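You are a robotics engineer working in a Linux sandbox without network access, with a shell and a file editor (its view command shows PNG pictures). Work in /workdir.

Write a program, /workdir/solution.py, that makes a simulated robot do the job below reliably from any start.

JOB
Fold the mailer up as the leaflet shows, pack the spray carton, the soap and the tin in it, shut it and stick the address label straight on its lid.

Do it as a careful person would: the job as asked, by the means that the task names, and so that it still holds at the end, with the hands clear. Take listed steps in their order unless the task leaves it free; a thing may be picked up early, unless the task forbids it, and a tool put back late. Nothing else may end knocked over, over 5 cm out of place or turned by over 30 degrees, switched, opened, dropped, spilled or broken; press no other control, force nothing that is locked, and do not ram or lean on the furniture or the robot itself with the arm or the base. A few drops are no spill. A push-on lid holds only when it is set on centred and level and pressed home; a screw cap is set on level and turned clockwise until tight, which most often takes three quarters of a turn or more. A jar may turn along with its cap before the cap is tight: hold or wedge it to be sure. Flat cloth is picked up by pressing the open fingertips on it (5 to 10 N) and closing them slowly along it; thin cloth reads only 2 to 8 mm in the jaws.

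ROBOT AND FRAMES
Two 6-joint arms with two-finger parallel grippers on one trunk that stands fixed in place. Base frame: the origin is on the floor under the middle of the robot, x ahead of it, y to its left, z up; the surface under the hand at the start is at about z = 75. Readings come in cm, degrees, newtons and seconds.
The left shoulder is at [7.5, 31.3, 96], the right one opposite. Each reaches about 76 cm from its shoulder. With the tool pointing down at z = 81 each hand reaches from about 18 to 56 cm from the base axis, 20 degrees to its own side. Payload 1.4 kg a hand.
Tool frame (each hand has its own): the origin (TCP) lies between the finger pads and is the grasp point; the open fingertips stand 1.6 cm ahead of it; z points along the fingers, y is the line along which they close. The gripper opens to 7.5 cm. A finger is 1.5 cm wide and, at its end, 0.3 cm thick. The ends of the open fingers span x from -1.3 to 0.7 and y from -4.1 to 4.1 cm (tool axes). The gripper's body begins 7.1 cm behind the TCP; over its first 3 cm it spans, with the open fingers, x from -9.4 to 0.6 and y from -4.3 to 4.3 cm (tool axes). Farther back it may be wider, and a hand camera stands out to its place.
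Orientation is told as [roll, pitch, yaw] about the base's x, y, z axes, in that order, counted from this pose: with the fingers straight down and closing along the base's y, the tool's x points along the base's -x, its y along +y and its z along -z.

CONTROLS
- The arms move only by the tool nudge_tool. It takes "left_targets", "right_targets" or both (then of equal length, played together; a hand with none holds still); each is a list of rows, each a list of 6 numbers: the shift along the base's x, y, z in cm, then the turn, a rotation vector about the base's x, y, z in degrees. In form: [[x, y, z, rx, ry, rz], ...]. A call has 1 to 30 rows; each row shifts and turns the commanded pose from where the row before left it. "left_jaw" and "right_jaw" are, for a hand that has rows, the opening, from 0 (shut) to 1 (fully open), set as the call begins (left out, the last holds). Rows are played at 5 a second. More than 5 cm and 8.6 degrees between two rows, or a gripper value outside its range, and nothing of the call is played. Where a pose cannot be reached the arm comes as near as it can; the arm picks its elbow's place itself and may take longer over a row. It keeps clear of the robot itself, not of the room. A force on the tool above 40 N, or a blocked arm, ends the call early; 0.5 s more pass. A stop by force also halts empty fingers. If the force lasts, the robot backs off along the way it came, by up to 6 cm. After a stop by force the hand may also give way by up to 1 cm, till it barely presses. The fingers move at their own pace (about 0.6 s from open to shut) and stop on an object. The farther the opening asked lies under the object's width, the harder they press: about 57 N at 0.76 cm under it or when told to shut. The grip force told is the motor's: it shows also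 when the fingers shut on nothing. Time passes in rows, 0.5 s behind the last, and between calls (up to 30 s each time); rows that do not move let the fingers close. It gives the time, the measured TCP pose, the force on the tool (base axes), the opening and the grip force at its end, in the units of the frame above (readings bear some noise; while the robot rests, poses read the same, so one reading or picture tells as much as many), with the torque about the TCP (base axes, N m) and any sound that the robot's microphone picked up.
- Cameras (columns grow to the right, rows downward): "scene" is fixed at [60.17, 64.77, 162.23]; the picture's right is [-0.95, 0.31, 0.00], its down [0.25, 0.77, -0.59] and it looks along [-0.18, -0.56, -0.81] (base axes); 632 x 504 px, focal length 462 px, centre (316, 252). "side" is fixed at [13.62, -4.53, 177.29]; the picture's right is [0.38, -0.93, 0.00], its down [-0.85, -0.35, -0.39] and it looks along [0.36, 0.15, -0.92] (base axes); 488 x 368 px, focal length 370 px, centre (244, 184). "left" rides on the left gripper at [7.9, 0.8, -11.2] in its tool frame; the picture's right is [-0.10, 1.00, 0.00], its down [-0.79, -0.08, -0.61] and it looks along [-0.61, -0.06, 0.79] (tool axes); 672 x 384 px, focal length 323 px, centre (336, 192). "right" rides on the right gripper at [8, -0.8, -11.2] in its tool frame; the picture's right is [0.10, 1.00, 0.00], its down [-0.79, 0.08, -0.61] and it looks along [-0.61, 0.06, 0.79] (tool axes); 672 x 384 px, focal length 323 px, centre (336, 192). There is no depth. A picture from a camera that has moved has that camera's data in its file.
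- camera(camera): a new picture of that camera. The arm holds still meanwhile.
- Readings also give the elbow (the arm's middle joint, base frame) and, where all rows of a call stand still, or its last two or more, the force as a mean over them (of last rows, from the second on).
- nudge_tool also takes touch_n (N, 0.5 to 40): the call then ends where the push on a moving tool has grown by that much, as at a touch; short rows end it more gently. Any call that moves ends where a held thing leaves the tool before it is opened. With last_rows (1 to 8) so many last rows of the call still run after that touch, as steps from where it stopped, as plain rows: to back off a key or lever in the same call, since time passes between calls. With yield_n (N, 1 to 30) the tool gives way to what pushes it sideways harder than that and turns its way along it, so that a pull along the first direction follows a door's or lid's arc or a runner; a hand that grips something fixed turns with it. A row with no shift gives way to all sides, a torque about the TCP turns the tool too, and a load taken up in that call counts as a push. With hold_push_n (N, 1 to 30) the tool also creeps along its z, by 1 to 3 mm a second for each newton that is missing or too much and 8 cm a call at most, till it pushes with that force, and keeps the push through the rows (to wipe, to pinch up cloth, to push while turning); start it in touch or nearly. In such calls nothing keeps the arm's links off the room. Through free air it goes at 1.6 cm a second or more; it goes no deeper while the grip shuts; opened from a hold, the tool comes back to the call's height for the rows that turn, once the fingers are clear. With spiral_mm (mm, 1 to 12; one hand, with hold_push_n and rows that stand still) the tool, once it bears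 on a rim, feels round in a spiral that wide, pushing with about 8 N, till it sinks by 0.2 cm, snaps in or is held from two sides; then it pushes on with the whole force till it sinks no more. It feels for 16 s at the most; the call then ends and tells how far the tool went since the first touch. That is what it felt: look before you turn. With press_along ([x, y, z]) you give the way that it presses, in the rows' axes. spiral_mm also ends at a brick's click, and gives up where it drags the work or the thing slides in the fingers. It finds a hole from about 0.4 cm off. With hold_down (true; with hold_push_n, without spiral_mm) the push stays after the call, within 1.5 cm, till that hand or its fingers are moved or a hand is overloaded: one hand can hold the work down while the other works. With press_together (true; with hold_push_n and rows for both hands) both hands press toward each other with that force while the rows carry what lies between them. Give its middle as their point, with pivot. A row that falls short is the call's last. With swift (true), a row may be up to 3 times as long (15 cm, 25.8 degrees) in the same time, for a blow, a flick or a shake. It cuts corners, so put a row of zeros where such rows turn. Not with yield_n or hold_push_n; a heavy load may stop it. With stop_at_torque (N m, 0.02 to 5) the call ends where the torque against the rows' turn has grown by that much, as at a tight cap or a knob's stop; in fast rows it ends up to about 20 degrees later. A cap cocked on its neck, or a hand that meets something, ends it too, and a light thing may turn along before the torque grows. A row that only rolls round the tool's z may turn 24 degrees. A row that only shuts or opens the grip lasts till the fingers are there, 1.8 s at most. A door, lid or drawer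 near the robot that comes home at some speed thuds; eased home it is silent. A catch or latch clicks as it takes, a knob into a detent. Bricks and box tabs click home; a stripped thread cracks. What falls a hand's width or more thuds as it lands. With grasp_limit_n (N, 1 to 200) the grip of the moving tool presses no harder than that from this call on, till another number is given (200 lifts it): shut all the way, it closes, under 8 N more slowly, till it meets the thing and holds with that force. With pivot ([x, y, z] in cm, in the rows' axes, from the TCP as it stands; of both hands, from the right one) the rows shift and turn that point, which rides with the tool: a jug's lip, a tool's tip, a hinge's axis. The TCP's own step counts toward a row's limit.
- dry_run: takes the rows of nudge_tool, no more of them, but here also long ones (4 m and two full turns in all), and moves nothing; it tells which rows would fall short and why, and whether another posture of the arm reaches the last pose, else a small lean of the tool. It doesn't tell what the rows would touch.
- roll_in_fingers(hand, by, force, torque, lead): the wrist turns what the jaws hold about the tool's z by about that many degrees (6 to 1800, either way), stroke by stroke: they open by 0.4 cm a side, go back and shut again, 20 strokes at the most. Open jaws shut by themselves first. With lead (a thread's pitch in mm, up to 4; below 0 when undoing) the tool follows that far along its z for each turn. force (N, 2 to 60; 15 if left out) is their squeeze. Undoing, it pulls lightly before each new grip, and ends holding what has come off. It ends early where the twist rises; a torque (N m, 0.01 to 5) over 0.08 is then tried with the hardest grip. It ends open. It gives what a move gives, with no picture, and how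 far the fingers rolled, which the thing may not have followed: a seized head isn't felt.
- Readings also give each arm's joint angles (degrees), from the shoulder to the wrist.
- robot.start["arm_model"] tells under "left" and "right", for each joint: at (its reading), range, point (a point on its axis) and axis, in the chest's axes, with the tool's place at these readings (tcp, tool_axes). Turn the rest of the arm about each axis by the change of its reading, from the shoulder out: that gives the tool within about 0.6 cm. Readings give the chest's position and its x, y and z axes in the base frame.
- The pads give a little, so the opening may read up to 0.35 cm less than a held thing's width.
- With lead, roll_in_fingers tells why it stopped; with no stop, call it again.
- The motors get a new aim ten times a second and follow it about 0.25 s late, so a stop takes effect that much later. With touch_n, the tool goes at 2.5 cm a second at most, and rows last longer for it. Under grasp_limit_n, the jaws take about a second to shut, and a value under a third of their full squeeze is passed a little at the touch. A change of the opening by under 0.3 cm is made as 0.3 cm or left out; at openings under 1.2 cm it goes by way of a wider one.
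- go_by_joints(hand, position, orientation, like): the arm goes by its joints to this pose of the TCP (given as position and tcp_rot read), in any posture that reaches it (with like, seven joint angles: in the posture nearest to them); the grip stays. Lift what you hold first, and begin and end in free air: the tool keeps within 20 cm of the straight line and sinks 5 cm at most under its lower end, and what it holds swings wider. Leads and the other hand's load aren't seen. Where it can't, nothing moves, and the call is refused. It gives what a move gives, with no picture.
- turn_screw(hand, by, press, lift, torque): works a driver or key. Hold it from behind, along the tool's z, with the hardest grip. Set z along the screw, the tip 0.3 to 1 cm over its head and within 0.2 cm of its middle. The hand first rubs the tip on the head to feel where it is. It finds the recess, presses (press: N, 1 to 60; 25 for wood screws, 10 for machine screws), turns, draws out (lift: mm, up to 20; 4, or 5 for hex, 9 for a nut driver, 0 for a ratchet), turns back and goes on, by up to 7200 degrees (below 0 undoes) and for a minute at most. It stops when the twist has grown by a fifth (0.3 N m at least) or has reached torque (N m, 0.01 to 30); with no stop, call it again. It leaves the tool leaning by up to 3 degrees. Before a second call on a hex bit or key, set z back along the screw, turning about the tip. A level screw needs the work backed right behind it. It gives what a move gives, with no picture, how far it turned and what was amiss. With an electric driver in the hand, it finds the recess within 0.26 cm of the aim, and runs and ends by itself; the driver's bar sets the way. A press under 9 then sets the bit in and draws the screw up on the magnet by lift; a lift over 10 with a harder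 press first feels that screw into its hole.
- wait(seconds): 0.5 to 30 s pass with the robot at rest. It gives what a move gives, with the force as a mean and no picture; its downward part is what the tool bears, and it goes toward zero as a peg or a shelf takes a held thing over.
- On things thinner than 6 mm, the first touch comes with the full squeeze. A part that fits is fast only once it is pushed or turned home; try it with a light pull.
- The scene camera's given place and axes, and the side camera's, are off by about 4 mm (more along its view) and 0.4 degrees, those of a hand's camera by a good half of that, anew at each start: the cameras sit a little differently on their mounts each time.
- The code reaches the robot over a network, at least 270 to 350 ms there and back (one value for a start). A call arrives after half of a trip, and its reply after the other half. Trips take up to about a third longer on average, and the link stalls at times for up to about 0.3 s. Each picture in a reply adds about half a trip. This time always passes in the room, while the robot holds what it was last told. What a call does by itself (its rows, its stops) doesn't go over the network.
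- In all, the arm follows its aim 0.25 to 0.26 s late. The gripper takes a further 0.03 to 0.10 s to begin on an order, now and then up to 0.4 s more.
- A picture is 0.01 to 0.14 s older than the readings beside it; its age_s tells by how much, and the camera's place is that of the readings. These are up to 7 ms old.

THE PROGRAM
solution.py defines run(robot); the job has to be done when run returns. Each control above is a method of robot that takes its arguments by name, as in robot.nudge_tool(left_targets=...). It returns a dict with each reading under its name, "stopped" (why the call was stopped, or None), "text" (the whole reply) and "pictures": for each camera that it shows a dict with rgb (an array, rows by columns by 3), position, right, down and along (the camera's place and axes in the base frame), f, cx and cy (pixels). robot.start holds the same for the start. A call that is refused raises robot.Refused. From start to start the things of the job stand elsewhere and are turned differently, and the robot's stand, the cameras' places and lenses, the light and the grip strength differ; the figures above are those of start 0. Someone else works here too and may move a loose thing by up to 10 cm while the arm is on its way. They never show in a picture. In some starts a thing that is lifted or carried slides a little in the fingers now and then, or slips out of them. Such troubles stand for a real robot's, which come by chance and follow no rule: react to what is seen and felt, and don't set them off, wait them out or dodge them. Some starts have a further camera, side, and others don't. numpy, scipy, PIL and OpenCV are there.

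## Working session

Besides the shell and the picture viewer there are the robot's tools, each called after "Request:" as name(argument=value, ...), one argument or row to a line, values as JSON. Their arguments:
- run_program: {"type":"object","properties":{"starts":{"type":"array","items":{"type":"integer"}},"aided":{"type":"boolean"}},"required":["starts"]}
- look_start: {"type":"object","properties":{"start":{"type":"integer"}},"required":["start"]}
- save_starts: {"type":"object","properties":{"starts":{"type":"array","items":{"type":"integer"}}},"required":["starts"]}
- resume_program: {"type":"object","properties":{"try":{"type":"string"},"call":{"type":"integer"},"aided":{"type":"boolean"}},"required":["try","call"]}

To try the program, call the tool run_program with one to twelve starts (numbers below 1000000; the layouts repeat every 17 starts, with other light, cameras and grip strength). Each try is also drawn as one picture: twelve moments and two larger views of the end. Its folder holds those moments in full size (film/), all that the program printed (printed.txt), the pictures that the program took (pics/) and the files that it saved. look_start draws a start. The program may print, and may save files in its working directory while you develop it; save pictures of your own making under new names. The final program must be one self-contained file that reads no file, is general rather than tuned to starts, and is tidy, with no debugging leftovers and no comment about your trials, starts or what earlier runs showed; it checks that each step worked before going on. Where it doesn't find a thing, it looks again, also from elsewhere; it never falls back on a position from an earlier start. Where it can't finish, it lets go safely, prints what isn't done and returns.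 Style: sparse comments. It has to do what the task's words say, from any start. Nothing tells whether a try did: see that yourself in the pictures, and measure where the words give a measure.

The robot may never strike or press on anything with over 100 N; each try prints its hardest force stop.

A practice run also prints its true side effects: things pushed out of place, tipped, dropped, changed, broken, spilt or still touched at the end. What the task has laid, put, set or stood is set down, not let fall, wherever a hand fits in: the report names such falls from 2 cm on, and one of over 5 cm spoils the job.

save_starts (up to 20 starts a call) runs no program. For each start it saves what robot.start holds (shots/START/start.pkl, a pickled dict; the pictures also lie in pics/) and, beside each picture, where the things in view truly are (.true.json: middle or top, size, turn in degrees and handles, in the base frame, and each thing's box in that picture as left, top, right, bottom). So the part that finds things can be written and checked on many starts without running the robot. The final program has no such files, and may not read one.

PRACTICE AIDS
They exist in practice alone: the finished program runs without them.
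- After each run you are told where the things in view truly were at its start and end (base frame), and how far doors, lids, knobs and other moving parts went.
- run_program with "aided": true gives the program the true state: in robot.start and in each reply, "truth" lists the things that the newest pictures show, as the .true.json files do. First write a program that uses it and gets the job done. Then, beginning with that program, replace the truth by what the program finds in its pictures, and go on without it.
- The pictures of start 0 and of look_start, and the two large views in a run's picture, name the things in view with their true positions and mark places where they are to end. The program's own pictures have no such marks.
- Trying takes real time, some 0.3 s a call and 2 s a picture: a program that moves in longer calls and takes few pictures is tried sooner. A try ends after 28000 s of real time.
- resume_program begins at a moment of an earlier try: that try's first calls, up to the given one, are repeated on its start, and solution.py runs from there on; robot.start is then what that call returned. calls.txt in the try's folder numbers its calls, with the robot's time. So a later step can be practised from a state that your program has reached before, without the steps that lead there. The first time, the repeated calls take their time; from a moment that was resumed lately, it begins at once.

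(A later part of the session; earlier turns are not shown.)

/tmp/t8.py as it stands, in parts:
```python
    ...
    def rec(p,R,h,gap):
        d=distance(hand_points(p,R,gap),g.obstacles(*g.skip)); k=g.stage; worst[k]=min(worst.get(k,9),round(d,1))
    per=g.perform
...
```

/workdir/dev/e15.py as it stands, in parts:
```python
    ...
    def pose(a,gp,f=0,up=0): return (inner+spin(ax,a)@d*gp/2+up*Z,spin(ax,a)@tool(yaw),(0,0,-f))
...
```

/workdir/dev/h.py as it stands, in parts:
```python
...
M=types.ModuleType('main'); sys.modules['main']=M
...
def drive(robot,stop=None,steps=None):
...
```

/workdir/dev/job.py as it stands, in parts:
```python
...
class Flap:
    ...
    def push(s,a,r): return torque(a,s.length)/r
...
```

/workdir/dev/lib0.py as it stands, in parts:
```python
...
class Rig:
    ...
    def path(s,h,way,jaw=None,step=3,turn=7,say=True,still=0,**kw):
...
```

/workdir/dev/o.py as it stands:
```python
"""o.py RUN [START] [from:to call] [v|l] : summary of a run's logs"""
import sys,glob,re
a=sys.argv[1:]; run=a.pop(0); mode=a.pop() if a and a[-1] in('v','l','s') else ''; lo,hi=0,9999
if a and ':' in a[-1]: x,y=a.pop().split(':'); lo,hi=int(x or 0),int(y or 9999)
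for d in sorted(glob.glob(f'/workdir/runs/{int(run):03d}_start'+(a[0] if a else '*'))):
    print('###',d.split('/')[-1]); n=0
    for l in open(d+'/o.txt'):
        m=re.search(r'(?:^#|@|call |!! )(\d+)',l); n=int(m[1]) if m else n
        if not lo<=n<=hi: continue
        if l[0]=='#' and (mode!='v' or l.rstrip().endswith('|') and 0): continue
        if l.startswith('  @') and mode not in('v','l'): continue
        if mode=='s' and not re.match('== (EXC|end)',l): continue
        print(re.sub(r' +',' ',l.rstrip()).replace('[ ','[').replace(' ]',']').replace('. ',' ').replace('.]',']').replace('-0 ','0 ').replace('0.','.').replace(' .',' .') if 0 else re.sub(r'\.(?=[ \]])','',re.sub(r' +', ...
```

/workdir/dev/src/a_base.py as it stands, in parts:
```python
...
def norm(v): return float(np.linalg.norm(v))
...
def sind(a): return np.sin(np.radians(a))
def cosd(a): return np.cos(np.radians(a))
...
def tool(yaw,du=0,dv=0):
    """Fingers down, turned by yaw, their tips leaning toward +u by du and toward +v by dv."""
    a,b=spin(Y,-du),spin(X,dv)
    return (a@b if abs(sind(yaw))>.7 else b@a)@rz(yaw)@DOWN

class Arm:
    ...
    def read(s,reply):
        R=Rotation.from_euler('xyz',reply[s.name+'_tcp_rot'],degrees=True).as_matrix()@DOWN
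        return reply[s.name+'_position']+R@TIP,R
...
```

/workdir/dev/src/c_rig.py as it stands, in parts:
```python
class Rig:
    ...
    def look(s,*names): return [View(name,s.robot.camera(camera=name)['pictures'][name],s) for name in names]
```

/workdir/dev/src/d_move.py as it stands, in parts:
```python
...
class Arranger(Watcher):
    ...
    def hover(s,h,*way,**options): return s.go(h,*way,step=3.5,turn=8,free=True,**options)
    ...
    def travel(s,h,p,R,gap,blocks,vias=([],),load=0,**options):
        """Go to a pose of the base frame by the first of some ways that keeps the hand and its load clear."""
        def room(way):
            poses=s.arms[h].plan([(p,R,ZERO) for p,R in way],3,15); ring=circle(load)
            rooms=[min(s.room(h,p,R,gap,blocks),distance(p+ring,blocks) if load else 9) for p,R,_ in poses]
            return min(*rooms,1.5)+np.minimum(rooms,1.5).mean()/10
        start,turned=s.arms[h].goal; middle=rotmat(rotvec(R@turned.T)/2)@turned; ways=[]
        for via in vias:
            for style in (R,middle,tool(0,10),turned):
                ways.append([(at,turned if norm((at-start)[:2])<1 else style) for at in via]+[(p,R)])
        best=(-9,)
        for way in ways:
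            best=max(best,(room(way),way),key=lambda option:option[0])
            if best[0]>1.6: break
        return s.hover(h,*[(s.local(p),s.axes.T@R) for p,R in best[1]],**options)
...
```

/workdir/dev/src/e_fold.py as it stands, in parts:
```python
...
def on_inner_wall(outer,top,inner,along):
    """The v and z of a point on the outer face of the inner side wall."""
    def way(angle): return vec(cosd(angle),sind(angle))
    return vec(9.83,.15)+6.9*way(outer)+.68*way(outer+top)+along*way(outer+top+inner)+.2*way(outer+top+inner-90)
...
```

```bash
cd /workdir; sed 's/worst\[k\]=min(worst.get(k,9),round(d,1))/worst[k]=min(worst.get(k,9),round(d,1)); d<.5 and print(k,where(),g.local(p).round(),heading(-R[:,0]).__round__(),R[:,2].round(1),[i for i,b in enumerate(g.obstacles(*g.skip)) if distance(hand_points(p,R,gap),[b])<.5],g.things[Carton].origin(),g.things[Carton]["yaw"])/' /tmp/t8.py > /tmp/t8b.py; python3 /tmp/t8b.py 5 16 | head -12; python3 -c "
import sys; sys.path.insert(0,'/workdir/dev')
from h import *
print(list(enumerate(M.CUT,2)))"
```

```text
packspra hover:10 [-1. 12. 12.] -31 [ 0.2 -0.  -1. ] [6] [39.  50.5 75. ] -67.0
packspra hover:10 [-1. 11. 12.] -39 [ 0.3 -0.  -1. ] [6] [39.  50.5 75. ] -67.0
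packspra hover:10 [-0. 10. 12.] -47 [ 0.3 -0.1 -1. ] [6] [39.  50.5 75. ] -67.0
packspra hover:10 [-0.  8. 12.] -54 [ 0.3 -0.1 -1. ] [6] [39.  50.5 75. ] -67.0
packspra hover:10 [ 0.  7. 12.] -62 [ 0.3 -0.1 -1. ] [6] [39.  50.5 75. ] -67.0
packspra hover:10 [ 1.  6. 12.] -70 [ 0.3 -0.1 -1. ] [6] [39.  50.5 75. ] -67.0
packspra hover:10 [ 1.  5. 12.] -78 [ 0.3 -0.1 -0.9] [6] [39.  50.5 75. ] -67.0
5 ok (0, 90) {'packspra': 0.0} 11
packspra hover:10 [-1. 12. 12.] -31 [ 0.2 -0.  -1. ] [6] [30.1 49.3 75. ] 126.0
packspra hover:10 [-1. 11. 12.] -39 [ 0.3 -0.  -1. ] [6] [30.1 49.3 75. ] 126.0
packspra hover:10 [-0. 10. 12.] -47 [ 0.3 -0.1 -1. ] [6] [30.1 49.3 75. ] 126.0
packspra hover:10 [-0.  8. 12.] -54 [ 0.3 -0.1 -1. ] [6] [30.1 49.3 75. ] 126.0
[(2, 'base'), (3, 'front'), (4, 'back'), (5, 'lid'), (6, 'tuck'), (7, ('front ear', 1)), (8, ('back ear', 1)), (9, ('wing', 1)), (10, ('outer', 1)), (11, ('top', 1)), (12, ('inner', 1)), (13, ('front ear', -1)), (14, ('back ear', -1)), (15, ('wing', -1)), (16, ('outer', -1)), (17, ('top', -1)), (18, ('inner', -1))]
```

```bash
cd /workdir; python3 - <<'E'
p='dev/src/d_move.py'; t=open(p).read()
t=t.replace('''            for style in (R,middle,tool(0,10),turned):
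                ways.append([(at,turned if norm((at-start)[:2])<1 else style) for at in via]+[(p,R)])''','''            for style,ending in ((R,1),(middle,1),(tool(0,10),1),(tool(0,10),2),(turned,1)):
                ways.append([(at,turned if norm((at-start)[:2])<1 else style if len(via)-k>=ending else R) for k,at in enumerate(via)]+[(p,R)])''')
open(p,'w').write(t)
E
python3 /tmp/t8.py 5 16 3
```

```text
5 ok (0, 90) {'packspra': 0.0} 13
16 ok (20, -90) {'packspra': 0.0} 14
3 ok (0, 90) {} 12
```

Request:
run_program(
  starts=[37,39,45,35],
  aided=true,
)

```text
start 37: the program ran to its end; ended at 495 s after 301 calls; force stops 0; side effects: order box right side is still touched; picture: runs/086_start37/film.png
truly, at the start (base frame, cm): mailer middle [40.2, 9.3, 75.1], turned -89.0 degrees; spray carton middle [42.0, 47.9, 75.9], turned -149.0 degrees; mailer inside top [40.6, 9.3, 75.3], turned -89.0 degrees; soap middle [31.4, -19.2, 75.8], turned 57.0 degrees; tin middle [29.3, 31.5, 75.8], turned 24.0 degrees; address label middle [54.8, -23.6, 82.5], turned -67.0 degrees; mailer right front ear middle [31.5, -2.9, 75.1], turned to -0.0 degrees (shut 90.0, open 0.0); mailer right wall top middle [40.6, -7.8, 75.1], turned to 0.0 degrees (shut 90.0, open 0.0); mailer right outer wall middle [40.5, -4.0, 75.1], turned to -0.0 degrees (shut 90.0, open 0.0); mailer right inner wall middle [40.6, -11.5, 75.1], turned to 0.0 degrees (shut 90.0, open 0.0); mailer left front ear middle [30.9, 21.1, 75.1], turned to -0.0 degrees (shut 90.0, open 0.0); mailer front wall middle [31.1, 9.1, 75.1], turned to 0.0 degrees (shut 90.0, open 0.0); mailer left outer wall middle [39.9, 22.6, 75.1], turned to -0.0 degrees (shut 90.0, open 0.0); mailer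 left wall top middle [39.8, 26.3, 75.1], turned to 0.0 degrees (shut 90.0, open 0.0); mailer left inner wall middle [39.7, 30.1, 75.1], turned to 0.0 degrees (shut 90.0, open 0.0); mailer right back ear middle [49.4, -2.5, 75.1], turned to 0.0 degrees (shut 90.0, open 0.0)
truly, at the end (base frame, cm): mailer middle [30.8, 8.7, 75.7], turned -84.0 degrees; spray carton middle [42.0, 47.9, 75.9], turned -149.0 degrees; mailer inside top [31.2, 8.7, 75.8], turned -84.0 degrees; soap middle [29.4, -23.6, 75.8], turned 48.0 degrees; tin middle [30.3, 40.2, 75.8], turned 41.0 degrees; address label middle [54.8, -23.6, 82.5], turned -67.0 degrees; mailer right outer wall middle [32.2, -4.6, 75.7], turned to -0.0 degrees (shut 90.0, open 0.0); mailer right wall top middle [32.6, -8.3, 75.7], turned to 3.8 degrees (shut 90.0, open 0.0); mailer right front ear middle [27.4, -0.7, 80.1], turned to 103.2 degrees (shut 90.0, open 0.0); mailer right inner wall middle [33.1, -11.8, 77.0], turned to 17.2 degrees (shut 90.0, open 0.0); mailer left front ear middle [25.6, 17.1, 80.1], turned to 103.2 degrees (shut 90.0, open 0.0); mailer left outer wall middle [29.5, 21.9, 75.7], turned to 0.1 degrees (shut 90.0, open 0.0); mailer left wall top middle [29.1, 25.7, 75.7], turned to 1.0 degrees (shut 90.0, open 0.0); mailer left inner wall middle [28.8, 29.2, 76.9], turned to 18.6 degrees (shut 90.0, open 0.0); mailer left back ear middle [38.5, 19.0, 78.0], turned to 90.3 degrees (shut 90.0, open 0.0); mailer right back ear middle [40.5, 0.2, 78.0], turned to 91.0 degrees (shut 90.0, open 0.0)
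truly, parts that move: mailer right front ear turns from 90 (shut) to 0 (open) degrees: -0 at the start, -2.2 to 172 on the way, 103.2 at the end; mailer right wall top turns from 90 (shut) to 0 (open) degrees: 0 at the start, 0 to 17.1 on the way, 3.8 at the end; mailer right outer wall turns from 90 (shut) to 0 (open) degrees: -0 at the start, -0.1 to 2.5 on the way, -0 at the end; mailer right inner wall turns from 90 (shut) to 0 (open) degrees: 0 at the start, 0 to 42.1 on the way, 17.2 at the end; mailer left front ear turns from 90 (shut) to 0 (open) degrees: -0 at the start, -1.7 to 172 on the way, 103.2 at the end; mailer front wall turns from 90 (shut) to 0 (open) degrees: 0 at the start, 0 to 135.3 on the way, 65.5 at the end; mailer left outer wall turns from 90 (shut) to 0 (open) degrees: -0 at the start, -0 to 2.2 on the way, 0.1 at the end; mailer left wall top turns from 90 (shut) to 0 (open) degrees: 0 at the start, 0 to 14.5 on the way, 1 at the end

start 39: the program ran to its end; ended at 109 s after 75 calls; force stops 0; side effects: none; picture: runs/086_start39/film.png
truly, at the start (base frame, cm): mailer middle [28.8, 15.5, 75.1], turned -114.0 degrees; spray carton middle [38.8, 46.6, 75.9], turned -67.0 degrees; mailer inside top [29.2, 15.3, 75.3], turned -114.0 degrees; soap middle [27.2, -19.9, 75.8], turned -86.0 degrees; tin middle [48.7, 30.7, 75.8], turned 78.0 degrees; address label middle [35.7, -27.0, 82.5], turned -96.0 degrees; mailer right wall top middle [21.7, -0.1, 75.1], turned to 0.0 degrees (shut 90.0, open 0.0); mailer right inner wall middle [20.2, -3.5, 75.1], turned to 0.0 degrees (shut 90.0, open 0.0); mailer right back ear middle [32.0, 0.8, 75.1], turned to 0.0 degrees (shut 90.0, open 0.0); mailer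 right outer wall middle [23.3, 3.3, 75.1], turned to -0.0 degrees (shut 90.0, open 0.0); mailer right lid wing middle [40.6, -2.2, 75.1], turned to 0.0 degrees (shut 90.0, open 0.0); mailer right front ear middle [15.7, 8.2, 75.1], turned to -0.0 degrees (shut 90.0, open 0.0); mailer back wall middle [37.1, 11.7, 75.1], turned to -0.0 degrees (shut 90.0, open 0.0); mailer lid middle [45.2, 8.0, 75.1], turned to -0.0 degrees (shut 90.0, open 0.0); mailer left front ear middle [25.6, 30.1, 75.1], turned to -0.0 degrees (shut 90.0, open 0.0); mailer front wall middle [20.5, 19.2, 75.1], turned to 0.0 degrees (shut 90.0, open 0.0)
truly, at the end (base frame, cm): mailer middle [34.1, 10.7, 75.2], turned -93.0 degrees; spray carton middle [30.4, 48.7, 75.9], turned -56.0 degrees; mailer inside top [34.5, 10.7, 75.3], turned -93.0 degrees; soap middle [27.2, -19.9, 75.8], turned -86.0 degrees; tin middle [54.6, 34.1, 75.8], turned 79.0 degrees; address label middle [35.7, -27.0, 82.5], turned -96.0 degrees; mailer left outer wall middle [34.8, 24.0, 75.1], turned to -0.0 degrees (shut 90.0, open 0.0); mailer right outer wall middle [33.4, -2.5, 75.1], turned to -0.0 degrees (shut 90.0, open 0.0); mailer left wall top middle [35.0, 27.8, 75.2], turned to 0.1 degrees (shut 90.0, open 0.0); mailer right wall top middle [33.3, -6.3, 75.2], turned to 0.2 degrees (shut 90.0, open 0.0); mailer left inner wall middle [35.2, 31.5, 75.2], turned to -0.0 degrees (shut 90.0, open 0.0); mailer right back ear middle [42.5, -1.7, 75.2], turned to 0.0 degrees (shut 90.0, open 0.0); mailer right inner wall middle [33.1, -10.0, 75.2], turned to -0.0 degrees (shut 90.0, open 0.0); mailer left back ear middle [43.7, 22.3, 75.2], turned to 0.0 degrees (shut 90.0, open 0.0); mailer left front ear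 middle [25.8, 23.2, 75.2], turned to 0.0 degrees (shut 90.0, open 0.0); mailer right front ear middle [24.6, -0.8, 75.2], turned to 0.0 degrees (shut 90.0, open 0.0)
truly, parts that move: mailer right wall top turns from 90 (shut) to 0 (open) degrees: 0 at the start, 0 to 0.2 on the way, 0.2 at the end; mailer right inner wall turns from 90 (shut) to 0 (open) degrees: 0 at the start, 0 to 0 on the way, -0 at the end; mailer right back ear turns from 90 (shut) to 0 (open) degrees: 0 at the start, -0.1 to 0 on the way, 0 at the end; mailer right outer wall turns from 90 (shut) to 0 (open) degrees: -0 at the start, -0 to -0 on the way, -0 at the end; mailer right lid wing turns from 90 (shut) to 0 (open) degrees: 0 at the start, 0 to 0 on the way, 0 at the end; mailer right front ear turns from 90 (shut) to 0 (open) degrees: -0 at the start, -0 to -0 on the way, 0 at the end; mailer back wall turns from 90 (shut) to 0 (open) degrees: -0 at the start, -0 to -0 on the way, 0 at the end; mailer lid turns from 90 (shut) to 0 (open) degrees: -0 at the start, -0 to -0 on the way, -0 at the end

start 45: the program ran to its end; ended at 429 s after 249 calls; force stops 0; side effects: order box right back ear is still touched; picture: runs/086_start45/film.png
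truly, at the start (base frame, cm): mailer middle [29.4, 13.3, 75.1], turned -113.0 degrees; spray carton middle [47.4, 42.4, 75.9], turned -138.0 degrees; mailer inside top [29.7, 13.1, 75.3], turned -113.0 degrees; soap middle [23.2, -21.0, 75.8], turned -171.0 degrees; tin middle [49.0, 27.4, 75.8], turned -150.0 degrees; address label middle [37.8, -31.2, 82.5], turned -90.0 degrees; mailer left outer wall middle [34.7, 25.5, 75.1], turned to -0.0 degrees (shut 90.0, open 0.0); mailer left wall top middle [36.2, 28.9, 75.1], turned to 0.0 degrees (shut 90.0, open 0.0); mailer left front ear middle [25.9, 27.8, 75.1], turned to -0.0 degrees (shut 90.0, open 0.0); mailer left back ear middle [42.4, 20.7, 75.1], turned to 0.0 degrees (shut 90.0, open 0.0); mailer left inner wall middle [37.7, 32.3, 75.1], turned to 0.0 degrees (shut 90.0, open 0.0); mailer front wall middle [21.1, 16.9, 75.1], turned to 0.0 degrees (shut 90.0, open 0.0); mailer back wall middle [37.7, 9.6, 75.1], turned to -0.0 degrees (shut 90.0, open 0.0); mailer right wall top middle [22.6, -2.4, 75.1], turned to 0.0 degrees (shut 90.0, open 0.0); mailer right outer wall middle [24.1, 1.1, 75.1], turned to -0.0 degrees (shut 90.0, open 0.0); mailer right back ear middle [32.8, -1.3, 75.1], turned to 0.0 degrees (shut 90.0, open 0.0)
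truly, at the end (base frame, cm): mailer middle [36.7, 10.1, 75.3], turned -68.0 degrees; spray carton middle [51.4, 44.2, 75.9], turned -137.0 degrees; mailer inside top [37.1, 10.2, 75.5], turned -68.0 degrees; soap middle [27.6, -22.5, 75.8], turned -178.0 degrees; tin middle [54.6, 34.0, 75.8], turned -142.0 degrees; address label middle [37.8, -31.2, 82.5], turned -90.0 degrees; mailer right back ear middle [43.5, 3.7, 78.8], turned to 115.4 degrees (shut 90.0, open 0.0); mailer right front ear middle [35.9, 0.0, 79.2], turned to 103.3 degrees (shut 90.0, open 0.0); mailer right outer wall middle [41.7, -2.2, 75.2], turned to 1.3 degrees (shut 90.0, open 0.0); mailer back wall middle [42.4, 12.3, 78.8], turned to 82.1 degrees (shut 90.0, open 0.0); mailer right lid wing middle [47.9, 2.2, 87.4], turned to 0.1 degrees (shut 90.0, open 0.0); mailer left lid wing middle [39.4, 23.1, 87.8], turned to 0.0 degrees (shut 90.0, open 0.0); mailer lid middle [43.7, 12.6, 87.6], turned to -0.3 degrees (shut 90.0, open 0.0); mailer right wall top middle [43.2, -5.7, 75.2], turned to 2.6 degrees (shut 90.0, open 0.0); mailer front wall middle [30.3, 7.4, 78.5], turned to 68.2 degrees (shut 90.0, open 0.0); mailer right inner wall middle [44.5, -9.0, 76.5], turned to 19.3 degrees (shut 90.0, open 0.0)
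truly, parts that move: mailer left outer wall turns from 90 (shut) to 0 (open) degrees: -0 at the start, -0 to 2.2 on the way, 0.1 at the end; mailer left wall top turns from 90 (shut) to 0 (open) degrees: 0 at the start, 0 to 14.9 on the way, 1.6 at the end; mailer left front ear turns from 90 (shut) to 0 (open) degrees: -0 at the start, -1.6 to 172 on the way, 103.5 at the end; mailer left back ear turns from 90 (shut) to 0 (open) degrees: 0 at the start, -0.1 to 172 on the way, 93.4 at the end; mailer left inner wall turns from 90 (shut) to 0 (open) degrees: 0 at the start, 0 to 44 on the way, 18 at the end; mailer front wall turns from 90 (shut) to 0 (open) degrees: 0 at the start, 0 to 135.2 on the way, 68.2 at the end; mailer back wall turns from 90 (shut) to 0 (open) degrees: -0 at the start, -0 to 92.4 on the way, 82.1 at the end; mailer right wall top turns from 90 (shut) to 0 (open) degrees: 0 at the start, 0 to 14.6 on the way, 2.6 at the end

start 35: the program ran to its end; ended at 533 s after 316 calls; force stops 1, the hardest at 40 N; side effects: order box right side is still touched; order box right inner is still touched; order box front is still touched; order box left front ear is still touched; order box left back ear is still touched; picture: runs/086_start35/film.png
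truly, at the start (base frame, cm): mailer middle [45.6, -1.1, 75.1], turned -65.0 degrees; spray carton middle [42.2, 31.2, 75.9], turned 37.0 degrees; mailer inside top [46.0, -1.0, 75.3], turned -65.0 degrees; soap middle [38.9, -32.6, 75.8], turned -35.0 degrees; tin middle [64.2, 30.2, 75.8], turned 52.0 degrees; address label middle [53.0, -43.1, 82.5], turned -59.0 degrees; mailer left inner wall middle [36.9, 17.7, 75.1], turned to 0.0 degrees (shut 90.0, open 0.0); mailer left wall top middle [38.4, 14.4, 75.1], turned to 0.0 degrees (shut 90.0, open 0.0); mailer left front ear middle [32.4, 6.0, 75.1], turned to -0.0 degrees (shut 90.0, open 0.0); mailer right front ear middle [42.5, -15.8, 75.1], turned to -0.0 degrees (shut 90.0, open 0.0); mailer left outer wall middle [40.0, 10.9, 75.1], turned to -0.0 degrees (shut 90.0, open 0.0); mailer front wall middle [37.4, -5.0, 75.1], turned to 0.0 degrees (shut 90.0, open 0.0); mailer left back ear middle [48.7, 13.5, 75.1], turned to 0.0 degrees (shut 90.0, open 0.0); mailer right outer wall middle [51.2, -13.2, 75.1], turned to -0.0 degrees (shut 90.0, open 0.0); mailer right wall top middle [52.8, -16.6, 75.1], turned to 0.0 degrees (shut 90.0, open 0.0); mailer right inner wall middle [54.4, -20.0, 75.1], turned to 0.0 degrees (shut 90.0, open 0.0)
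truly, at the end (base frame, cm): mailer middle [45.3, 5.1, 75.7], turned -76.0 degrees; spray carton middle [48.5, 34.6, 75.9], turned 41.0 degrees; mailer inside top [45.7, 5.2, 75.9], turned -76.0 degrees; soap middle [38.9, -32.6, 75.8], turned -35.0 degrees; tin middle [54.4, 26.6, 75.8], turned 48.0 degrees; address label middle [53.0, -43.1, 82.5], turned -59.0 degrees; mailer right outer wall middle [47.5, -4.3, 79.5], turned to 90.4 degrees (shut 90.0, open 0.0); mailer right inner wall middle [47.3, -3.6, 79.9], turned to 120.6 degrees (shut 90.0, open 0.0); mailer right front ear middle [43.8, -4.9, 79.6], turned to 90.0 degrees (shut 90.0, open 0.0); mailer right back ear middle [50.9, -3.1, 79.8], turned to 90.0 degrees (shut 90.0, open 0.0); mailer front wall middle [39.2, 3.8, 78.9], turned to 81.2 degrees (shut 90.0, open 0.0); mailer left front ear middle [39.4, 12.5, 78.9], turned to 114.0 degrees (shut 90.0, open 0.0); mailer left back ear middle [47.1, 14.2, 79.1], turned to 118.4 degrees (shut 90.0, open 0.0); mailer back wall middle [51.2, 6.7, 79.3], turned to 81.0 degrees (shut 90.0, open 0.0); mailer lid middle [52.2, 7.3, 88.1], turned to -0.1 degrees (shut 90.0, open 0.0); mailer right lid wing middle [54.9, -3.7, 88.6], turned to 0.0 degrees (shut 90.0, open 0.0)
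truly, parts that move: mailer left inner wall turns from 90 (shut) to 0 (open) degrees: 0 at the start, 0 to 43.3 on the way, 17.8 at the end; mailer left wall top turns from 90 (shut) to 0 (open) degrees: 0 at the start, 0 to 16.4 on the way, 2.9 at the end; mailer left front ear turns from 90 (shut) to 0 (open) degrees: -0 at the start, -0 to 172 on the way, 114 at the end; mailer right front ear turns from 90 (shut) to 0 (open) degrees: -0 at the start, -1.9 to 172 on the way, 90 at the end; mailer left outer wall turns from 90 (shut) to 0 (open) degrees: -0 at the start, -0 to 2.5 on the way, 0 at the end; mailer front wall turns from 90 (shut) to 0 (open) degrees: 0 at the start, 0 to 133.3 on the way, 81.2 at the end; mailer left back ear turns from 90 (shut) to 0 (open) degrees: 0 at the start, 0 to 172 on the way, 118.4 at the end; mailer right outer wall turns from 90 (shut) to 0 (open) degrees: -0 at the start, -0 to 90.5 on the way, 90.4 at the end
```

```bash
cd /workdir; python3 dev/o.py 86 | grep -v '^== \(survey\|clear\|drag\|raise_flaps\)' | cut -c1-220
```

```text
### 086_start35
== crease_back call 129 t 202 | rbear=96 rinn=23 rtop=3 @35.9,2.7,2
== fold_front call 156 t 253 | back=47 lbear=90 rbear=89 @40.8,2.7,2
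== bar_walls call 229 t 384 | back=42 front=70 lbear=96 lfear=104 rfear=103 @42.3,2.4,2
== roll_wall -1 call 253 t 418 | back=72 front=91 lfear=94 @41.5,2.3,2
 !! 279 ['stopped in row 1 (right hand): the arm was blocked; the commanded pose is now the measured one']
 !! 284 ['stopped in row 12 (right hand): the arm was blocked; the commanded pose is now the measured one']
 !! 287 ['stopped in row 5 (right hand): the arm was blocked; the commanded pose is now the measured one']
 !! 298 ['stopped in row 1 (right hand): the force on the tool passed its limit at 40 N (the readings are from after the stop); the commanded pose is now the measured one']
 !! 304 ['stopped in row 12 (right hand): the arm was blocked; the commanded pose is now the measured one']
 !! 308 ['stopped in row 1 (right hand): the arm was blocked (hand on something outside); the commanded pose is now the measured one']
== EXC call 316 Failed('the tabs did not click home') ['roll_wall:150', 'seat_wall:165'] | back=81 front=81 lbear=118 lfear=114 rfear=90 rinn=121 rout=90 rtop=57 @45.3,5.1,14
### 086_start37
== crease_back call 112 t 185 | lbear=93 rbear=96 rinn=16 rtop=2 @36.7,8.3,1
== fold_front call 139 t 239 | back=19 lbear=90 rbear=90 @34.9,7.4,2
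== bar_walls call 212 t 377 | back=13 front=72 lfear=104 lid=6 rfear=103 @36.2,6.9,3
 !! 220 ["right hand out of reach, approached as far as the arm can: row 9 (row 9: the arm would meet the robot's body; short by 3.9 cm and 5.0 degrees)"]
 !! 221 ["right hand out of reach, approached as far as the arm can: row 1 (row 1: the arm would meet the robot's body; short by 1.1 cm and 2.0 degrees)"]
 !! 222 ["right hand out of reach, approached as far as the arm can: row 1 (row 1: the arm would meet the robot's body; short by 1.8 cm and 3.0 degrees)"]
 !! 223 ["right hand out of reach, approached as far as the arm can: row 1 (row 1: the arm would meet the robot's body; short by 4.5 cm and 8.0 degrees)"]
 !! 228 ["right hand out of reach, approached as far as the arm can: row 1 (row 1: the arm would meet the robot's body; short by 4.6 cm and 9.0 degrees)"]
 !! 229 ["right hand out of reach, approached as far as the arm can: row 1 (row 1: the arm would meet the robot's body; short by 4.4 cm and 8.0 degrees)"]
 !! 232 ["right hand out of reach, approached as far as the arm can: row 1 (row 1: the arm would meet the robot's body; short by 2.2 cm and 0.0 degrees)"]
== roll_wall -1 call 237 t 408 | front=65 @31.2,5.2,10
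 !! 243 ["right hand out of reach, approached as far as the arm can: row 2 (row 2: the arm would meet the robot's body; short by 0.4 cm and 2.0 degrees)"]
 !! 244 ["right hand out of reach, approached as far as the arm can: row 1 (row 1: the arm would meet the robot's body; short by 1.0 cm and 4.0 degrees)"]
 !! 245 ["right hand out of reach, approached as far as the arm can: row 1 (row 1: the arm would meet the robot's body; short by 0.6 cm and 2.0 degrees)"]
 !! 248 ["right hand out of reach, approached as far as the arm can: row 1 (row 1: the arm would meet the robot's body; short by 0.7 cm and 3.0 degrees)"]
 !! 249 ["right hand out of reach, approached as far as the arm can: row 1 (row 1: the arm would meet the robot's body; short by 1.3 cm and 6.0 degrees)"]
 !! 251 ["right hand out of reach, approached as far as the arm can: row 1 (row 1: the arm would meet the robot's body; short by 0.7 cm and 5.0 degrees)"]
 !! 252 ["right hand out of reach, approached as far as the arm can: row 1 (row 1: the arm would meet the robot's body; short by 0.3 cm and 3.0 degrees)"]
 !! 259 ["right hand out of reach, approached as far as the arm can: row 1 (row 1: the arm would meet the robot's body; short by 1.3 cm and 6.0 degrees)"]
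 !! 261 ["right hand out of reach, approached as far as the arm can: row 1 (row 1: the arm would meet the robot's body; short by 0.6 cm and 5.0 degrees)"]
 !! 262 ["right hand out of reach, approached as far as the arm can: row 1 (row 1: the arm would meet the robot's body; short by 0.3 cm and 3.0 degrees)"]
 !! 269 ["right hand out of reach, approached as far as the arm can: row 1 (row 1: the arm would meet the robot's body; short by 1.4 cm and 6.0 degrees)"]
 !! 271 ["right hand out of reach, approached as far as the arm can: row 1 (row 1: the arm would meet the robot's body; short by 0.7 cm and 5.0 degrees)"]
 !! 272 ["right hand out of reach, approached as far as the arm can: row 1 (row 1: the arm would meet the robot's body; short by 0.4 cm and 3.0 degrees)"]
 !! 279 ["right hand out of reach, approached as far as the arm can: row 1 (row 1: the arm would meet the robot's body; short by 1.3 cm and 6.0 degrees)"]
 !! 281 ["right hand out of reach, approached as far as the arm can: row 1 (row 1: the arm would meet the robot's body; short by 0.7 cm and 5.0 degrees)"]
 !! 282 ["right hand out of reach, approached as far as the arm can: row 1 (row 1: the arm would meet the robot's body; short by 0.4 cm and 3.0 degrees)"]
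 !! 289 ["right hand out of reach, approached as far as the arm can: row 1 (row 1: the arm would meet the robot's body; short by 1.3 cm and 6.0 degrees)"]
 !! 291 ["right hand out of reach, approached as far as the arm can: row 1 (row 1: the arm would meet the robot's body; short by 0.7 cm and 5.0 degrees)"]
 !! 292 ["right hand out of reach, approached as far as the arm can: row 1 (row 1: the arm would meet the robot's body; short by 0.3 cm and 3.0 degrees)"]
 !! 300 ["right hand out of reach, approached as far as the arm can: row 1 (row 1: the arm would meet the robot's body; short by 1.2 cm and 6.0 degrees)"]
== EXC call 301 Failed('the tabs did not click home') ['roll_wall:150', 'seat_wall:165'] | @30.8,8.7,6
### 086_start39
== EXC call 75 Failed('the mailer would not slide') ['drag:103'] | @34.1,10.7,-3
### 086_start45
== crease_back call 134 t 219 | lbear=94 rbear=96 rinn=20 @33.9,6.0,-2
== fold_front call 161 t 271 | back=47 lbear=90 rbear=90 @40.6,5.7,-2
== bar_walls call 234 t 404 | back=42 front=68 lbear=93 lfear=104 rfear=103 rtop=3 @41.4,5.7,-2
== EXC call 249 Unreachable('the left hand cannot reach [32 14 86]') ['bar_walls:130'] | back=82 rbear=115 @36.7,10.1,22
```

```bash
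cd /workdir; python3 - <<'E'
p='dev/o.py'; t=open(p).read()
t=t.replace("        if mode=='s'","""        if l.startswith(' !!'):
            l=re.sub(r"hand out of reach, approached as far as the arm can: row \\d+ |; the commanded pose.*|\\(the readings.*|the arm would |the force on the tool passed its ",'',l).replace('"','').replace("'",'')
            k=re.sub(r'[\\d.]+','',l)
            if k==last and mode!='v': continue
            last=k
        if mode=='s'""").replace("n=0\n","n=0; last=''\n")
open(p,'w').write(t)
E
python3 dev/o.py 86 37 112:139 v | cut -c1-130; python3 dev/o.py 86 45 234:249 v | cut -c1-130;  python3 dev/o.py 86 35 229:262 v | cut -c1-130; python3 dev/o.py 86 39 38:75 l
```

```text
### 086_start37
 @112 L60 at [36.7 8.2 1.2] err [0 -0.1 0.2] 1416 1.0
== crease_back call 112 t 185 | lbear=93 rbear=96 rinn=16 rtop=2 @36.7,8.3,1
#113 L10 l [8.5 9.4 12.2] e [-0.4 0.2 -0.1] F [-6 2 -1] g 4.0 |
 @116 L100 at [36.7 8.2 1.3] err [0 -0.1 0.3] 934 0.98
#117 L10 l [9.8 9.4 6.3] e [-0 -0 0.2] F [-9 2 -1] g 4.0 |
#118 L101 l [10 9.4 3.3] e [0.3 -0.2 0] F [-8 2 0] g 4.0 |
#119 grip l 0.22 34.7 @=(36.8, 8.3, 2, 0) lbear=90
#120 L109 l [6 9.4 5.6] e [0.1 -0.1 0.1] F [4 -2 2] g 0.22 | @=(35.5, 8.2, 2, 0) back=40
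#121 L10 r [3.7 -9.4 14.2] e [0.2 -0.1 0] F [-5 -4 -1] g 3.97 | @=(35.4, 8.2, 2, 0)
 @124 L100 at [35.5 8.1 1.7] err [0.1 -0.1 -0.3] 679 0.97 rbear:91/96
#125 L10 r [6.4 -9.4 8.4] e [0.3 0.1 -0.1] F [-7 -4 0] g 3.97 |
#126 L101 r [6.9 -9.4 5.4] e [-0.2 -0.1 -0.2] F [-6 -4 0] g 3.97 |
#127 grip r 0.22 34.3 rbear=89
#128 grip l 4.02 0.0
#129 L111 l [-3 14 14] e [0.1 -0.1 0.3] F [-1 -1 -4] g 4.02 |
#130 L115 r [7.9 -9.7 4.1] e [0.7 0.4 0.7] F [1 0 14] g 0.22 | @=(35.8, 8.1, 2, 0) back=34
#132 L116 r [11.1 -9.7 5.6] e [-0.2 -0.2 -0.3] F [-6 -4 0] g 0.24 | @=(35.7, 7.4, 2, 30) back=18 lid=4 rbear=90
#133 grip r 3.54 0.1 @=(34.9, 7.4, 2, 19) back=19 lid=0
#134 L14 r [8.8 -9.7 12.2] e [-0 -0.2 0.2] F [4 4 -1] g 3.54 |
#135 L87 l [-5.3 22.2 18] e [0 0.1 0] F [-2 0 0] g 4.02 |
#135 L87 r [-6.7 -21.8 18] e [0.1 -0.3 0.3] F [0 1 1] g 3.54 |
 @139 L117 at [34.7 7.4 1.9] err [-0.2 -0 -0.1] 826 0.68 back:0/19
== fold_front call 139 t 239 | back=19 lbear=90 rbear=90 @34.9,7.4,2
### 086_start45
 @234 L97 at [41.5 6 -2.3] err [0.1 0.3 -0.3] 1143 0.89 rfear:94/103
== bar_walls call 234 t 404 | back=42 front=68 lbear=93 lfear=104 rfear=103 rtop=3 @41.4,5.7,-2
#235 L10 r [3.1 -9.4 13.7] e [-0.1 0.1 -0.4] F [-5 -5 -2] g 4.14 |
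 @238 L100 at [41.5 6 -2.3] err [0.1 0.3 -0.3] 576 0.91 rfear:94/103
#239 L10 r [5.8 -9.4 8.3] e [-0 -0.1 -0.1] F [-7 -5 -1] g 4.14 |
#240 L101 r [6.7 -9.4 5.5] e [0.2 0.1 -0.1] F [-5 -2 0] g 4.14 |
#241 grip r 0.21 51.2 @=(41.5, 5.8, -3, 0)
#242 L123 r [2 -9.4 4.2] e [0.3 -0.2 0.3] F [1 1 13] g 0.21 | @=(40.7, 5.9, -3, 0) back=82 rout=1
#243 L126 r [1.6 -1.4 4.2] e [0.1 -0.2 0.5] F [-3 -7 6] g 0.21 | @=(36.7, 10.1, 22, 1) rbear=115
#244 L15 r [2 -9.4 4.2] e [0.1 -0.4 0.4] F [-1 0 14] g 0.21 | rbear=116
#245 L128 l [-7 15 15] e [0.3 0.1 0.3] F [6 1 1] g 5.57 | rbear=115
 @249 L128 at [37 10.1 22.1] err [0.3 0 0.1] 564 0.87 rbear:93/115 rfear:94/103
== EXC call 249 Unreachable('the left hand cannot reach [32 14 86]') ['bar_walls:130'] | back=82 rbear=115 @36.7,10.1,22
### 086_start35
 @229 L97 at [42.3 2.6 1.9] err [-0 0.2 -0.1] 1230 0.92 lfear:86/104 rfear:98/103
== bar_walls call 229 t 384 | back=42 front=70 lbear=96 lfear=104 rfear=103 @42.3,2.4,2
#230 L10 r [3.2 -9.4 13.7] e [-0.2 0 -0.5] F [-6 -4 -1] g 3.92 |
 @233 L100 at [42.3 2.6 2] err [0 0.2 0] 747 0.9 lfear:86/104 rfear:98/103
#234 L10 r [5.9 -9.4 8.3] e [0 -0.3 -0] F [-8 -4 0] g 3.92 |
#235 L101 r [6.8 -9.4 5.5] e [0.1 -0.2 -0.2] F [-4 -3 0] g 3.92 |
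#236 grip r 0.22 54.9 @=(42.4, 2.2, 2, 0) rbear=90
#237 L123 r [2 -9.4 4.2] e [-0 0.5 0.1] F [-1 1 14] g 0.22 | @=(41.5, 2.3, 2, 0) back=81
#238 L15 r [2 -9.4 4.2] e [-0 0.4 0.1] F [-2 -1 12] g 0.22 | back=82
#239 L128 l [-7 15 15] e [0.3 0 0.3] F [4 -2 1] g 5.61 | lfear=103
 @243 L128 at [41.5 2.5 1.5] err [0 0.2 -0.5] 903 0.97 lfear:86/103 rfear:98/103
#244 L10 l [-2.5 4 8] e [0.1 -0.3 0.1] F [0 1 3] g 5.61 |
#245 L131 l [-0.4 4 6.2] e [0.1 0.6 -0.4] F [2 -1 22] g 5.54 | front=91 lbear=97 lfear=95
#246 L104 r [2.9 -9.3 4.2] e [0.3 0.3 0.6] F [-2 -3 2] g 0.22 |
#247 grip r 3.52 0.0 back=80 front=92
#248 L105 r [0.9 -16.3 13.2] e [-0.1 0 -0] F [-5 0 -1] g 3.52 |
#249 L132 l [-0.5 4 6.2] e [0.6 0.5 -0.3] F [5 1 18] g 6.75 | back=72 front=91 lbear=95 lfear=94
 @253 L132 at [41.5 2.5 1.5] err [-0 0.2 -0.5] 703 0.95 lfear:86/94 rfear:98/103
== roll_wall -1 call 253 t 418 | back=72 front=91 lfear=94 @41.5,2.3,2
#254 L10 r [-0.5 -26 1.2] e [0.1 0.1 0.2] F [0 1 3] g 0.0 | back=71
#255 L144 r [-0.5 -11.4 11.1] e [-0.2 -0.3 -0.2] F [1 -2 0] g 0.0 | rinn=53 rout=51 rtop=15
#256 L145 r [-0.5 -12.8 9.6] e [0.3 0.2 0.5] F [0 1 2] g 7.48 | rinn=48 rout=69 rtop=12
#257 L146 r [-0.5 -8.3 6.6] e [0.3 0.6 0.2] F [-4 -2 2] g 7.48 | front=92 rbear=91 rinn=72 rout=90 rtop=16
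#258 L147 r [-0.5 -7.8 5.2] e [0.2 0.3 0.1] F [-3 -3 2] g 5.79 | rinn=97 rout=89
#259 L147 r [-0.5 -7.9 4.3] e [0.2 0.6 0.7] F [-5 -5 5] g 4.62 | rbear=96 rinn=109 rout=90 rtop=10
#260 L148 r [3 -8.2 3.6] e [-1 0.9 0.4] F [-3 0 8] g 3.85 | @=(42.4, 2.8, 7, 0) front=91 lbear=108 lfear=99 rbear=91 rfear=102 rin
#261 L149 r [3 -9.5 3.2] e [-0.8 2 0.8] F [-3 4 4] g 3.54 | rbear=90 rfear=100 rinn=119 rtop=20
#262 grip r 3.54 6.1
### 086_start39
 @39 tin [57.5 33.4 -0] err [0.3 0.1 -0] 36 1.0
 @41 tin [57.6 33.4 0] err [0.4 0.1 -0] 36 1.0
 @45 tin [55 34.1 0] err [0.4 0 -0] 36 1.0
== drag call 46 t 67 | @28.8,15.5,-24
 @51 L97 at [28.9 15.7 -24.3] err [0.1 0.2 -0.3] 715 0.88
 @59 L97 at [32.9 11.9 -6.6] err [0.1 0.2 0.4] 753 0.98
 @64 L97 at [32.9 11.9 -6.6] err [0.1 0.2 0.4] 781 0.98
 @72 L97 at [34.1 11.1 -3.2] err [0.1 0.3 -0.2] 770 0.98
== EXC call 75 Failed('the mailer would not slide') ['drag:103'] | @34.1,10.7,-3
```

```bash
cd /workdir; cat > solution.py <<'E'
import sys; sys.path.insert(0,'/workdir/dev')
import h
from main import *
def fine(s,side):
    h=HAND[side]
    def finger(at,out,gap=0,push=(0,0),u=-.5,du=25):
        R=tool(0,du,-out*side); return vec(u,at[0]*side,at[1])+R[:,1]*side*gap/2,R,vec(0,push[0]*side,push[1])
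    def under(angles,out): return finger(on_inner_wall(*angles,6.6)+vec(.6,0)-2*vec(sind(out-14),cosd(out-14)),out)
    s.hover(h,finger((26,9),30),finger((26,1.2),38),jaw=0)
    for k,w in enumerate((finger((23.2,.7),38),under((6,3,20),38),under((13,6,22),38),under((22,9,24),35),under((30,12,26),32),finger(on_inner_wall(45,16,30,4.7),25),finger(on_inner_wall(60,25,32,4.7),20))):
        s.go(h,w,step=1.2)
        if k%2==0: s.look('side')
def run(robot): h.drive(robot,steps=[(fine,-1)])
E
```

```text
(no output)
```

Request:
resume_program(
  try="086_start35",
  call=253,
  aided=true,
)

```text
start 35: the program crashed; ended at 420 s after 0 calls; force stops 0; side effects: order box left front ear is still touched; order box left back ear is still touched; picture: runs/087_start35/film.png
truly, at the start (base frame, cm): mailer middle [45.6, -1.1, 75.1], turned -65.0 degrees; spray carton middle [42.2, 31.2, 75.9], turned 37.0 degrees; mailer inside top [46.0, -1.0, 75.3], turned -65.0 degrees; soap middle [38.9, -32.6, 75.8], turned -35.0 degrees; tin middle [64.2, 30.2, 75.8], turned 52.0 degrees; address label middle [53.0, -43.1, 82.5], turned -59.0 degrees; mailer left inner wall middle [36.9, 17.7, 75.1], turned to 0.0 degrees (shut 90.0, open 0.0); mailer left wall top middle [38.4, 14.4, 75.1], turned to 0.0 degrees (shut 90.0, open 0.0); mailer left front ear middle [32.4, 6.0, 75.1], turned to -0.0 degrees (shut 90.0, open 0.0); mailer right front ear middle [42.5, -15.8, 75.1], turned to -0.0 degrees (shut 90.0, open 0.0); mailer left outer wall middle [40.0, 10.9, 75.1], turned to -0.0 degrees (shut 90.0, open 0.0); mailer front wall middle [37.4, -5.0, 75.1], turned to 0.0 degrees (shut 90.0, open 0.0); mailer left back ear middle [48.7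, 13.5, 75.1], turned to 0.0 degrees (shut 90.0, open 0.0); mailer right outer wall middle [51.2, -13.2, 75.1], turned to -0.0 degrees (shut 90.0, open 0.0); mailer right wall top middle [52.8, -16.6, 75.1], turned to 0.0 degrees (shut 90.0, open 0.0); mailer right inner wall middle [54.4, -20.0, 75.1], turned to 0.0 degrees (shut 90.0, open 0.0)
truly, at the end (base frame, cm): mailer middle [41.5, 2.3, 75.1], turned -88.0 degrees; spray carton middle [48.5, 34.6, 75.9], turned 41.0 degrees; mailer inside top [41.9, 2.4, 75.3], turned -88.0 degrees; soap middle [38.9, -32.6, 75.8], turned -35.0 degrees; tin middle [54.4, 26.6, 75.8], turned 48.0 degrees; address label middle [53.0, -43.1, 82.5], turned -59.0 degrees; mailer left back ear middle [45.6, 11.7, 79.1], turned to 95.3 degrees (shut 90.0, open 0.0); mailer left front ear middle [38.2, 11.5, 78.4], turned to 94.5 degrees (shut 90.0, open 0.0); mailer front wall middle [35.9, 2.2, 78.6], turned to 90.7 degrees (shut 90.0, open 0.0); mailer back wall middle [48.3, 2.5, 78.4], turned to 71.5 degrees (shut 90.0, open 0.0); mailer left outer wall middle [41.2, 15.6, 75.2], turned to 0.0 degrees (shut 90.0, open 0.0); mailer left lid wing middle [50.8, 13.9, 86.9], turned to 0.0 degrees (shut 90.0, open 0.0); mailer lid middle [51.1, 2.6, 86.9], turned to 0.1 degrees (shut 90.0, open 0.0); mailer right lid wing middle [51.4, -8.7, 86.9], turned to 0.0 degrees (shut 90.0, open 0.0); mailer right inner wall middle [42.1, -18.1, 76.6], turned to 22.1 degrees (shut 90.0, open 0.0); mailer left wall top middle [41.1, 19.4, 75.2], turned to 2.9 degrees (shut 90.0, open 0.0)
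truly, parts that move: mailer left inner wall turns from 90 (shut) to 0 (open) degrees: 0 at the start, 0 to 43.3 on the way, 17.8 at the end; mailer left wall top turns from 90 (shut) to 0 (open) degrees: 0 at the start, 0 to 16.4 on the way, 2.9 at the end; mailer left front ear turns from 90 (shut) to 0 (open) degrees: -0 at the start, -0 to 172 on the way, 94.5 at the end; mailer right front ear turns from 90 (shut) to 0 (open) degrees: -0 at the start, -1.9 to 172 on the way, 103.3 at the end; mailer left outer wall turns from 90 (shut) to 0 (open) degrees: -0 at the start, -0 to 2.5 on the way, 0 at the end; mailer front wall turns from 90 (shut) to 0 (open) degrees: 0 at the start, 0 to 133.3 on the way, 90.7 at the end; mailer left back ear turns from 90 (shut) to 0 (open) degrees: 0 at the start, 0 to 172 on the way, 95.3 at the end; mailer right outer wall turns from 90 (shut) to 0 (open) degrees: -0 at the start, -0 to 2.6 on the way, 0 at the end
no mark
```

```bash
cd /workdir; python3 dev/o.py 87 v | cut -c1-150; grep -h -A4 "== roll" runs/06[0-9]*/o.txt runs/07*/o.txt | grep "11\.1\]" | sed 's/  */ /g' | cut -c1-150
```

```text
### 087_start35
#114 r [ -0.5 -11.4 11.1] e [ 0.1 -0.6 -0. ] F [-1 -4 0] g 0.0 | @=(38.1, 5.9, 75.1, 6, 0) lfea=102 riwa=48 rowa=45 rwto=25
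#129 l [-0.5 11.4 11.1] e [ 0. 0.3 -0.1] F [-3 4 0] g 0.0 | @=(38.2, 5.9, 75.2, 6, 0) bwa=82 liwa=52 lowa=54 lwto=14 riwa=109 rwto=71
#114 r [ -0.5 -11.4 11.1] e [ 0. -0.6 -0.1] F [-4 -4 1] g 0.0 | @=(38.1, 5.9, 75.1, 6, 0) bwa=85 fwa=89 lbea=85 lfea=102 liwa=20 lwto=1 rbea=89 rfea=1
#136 l [-0.5 11.4 11.1] e [ 0.1 0.2 -0. ] F [-3 3 1] g 0.0 | bwa=82 fwa=82 lfea=103 liwa=45 lowa=59 lwto=13 riwa=108 rwto=69
#114 r [ -0.5 -11.4 11.1] e [-0. -0.6 -0.1] F [-2 -3 2] g 0.0 | @=(38.1, 5.9, 75.1, 6, 0) bwa=85 fwa=89 lbea=85 lfea=102 liwa=20 lwto=1 rbea=89 rfea=1
#136 l [-0.5 11.4 11.1] e [ 0.1 0.2 -0.2] F [-4 3 0] g 0.0 | @=(38.3, 5.8, 75.3, 7, 1) bwa=82 lfea=103 liwa=45 lowa=60 lwto=12 riwa=108 rwto=72
#115 r [ -0.5 -11.4 11.1] e [-0. -0.6 -0.4] F [-6 -4 1] g 0.0 | fwa=90 riwa=22 rowa=65 rwto=14
#137 l [-0.5 11.4 11.1] e [ 0. 0.2 -0.3] F [-3 2 -1] g 0.0 | @=(42.2, 6.2, 75.1, 7, 0) liwa=40 lowa=63 lwto=11
```

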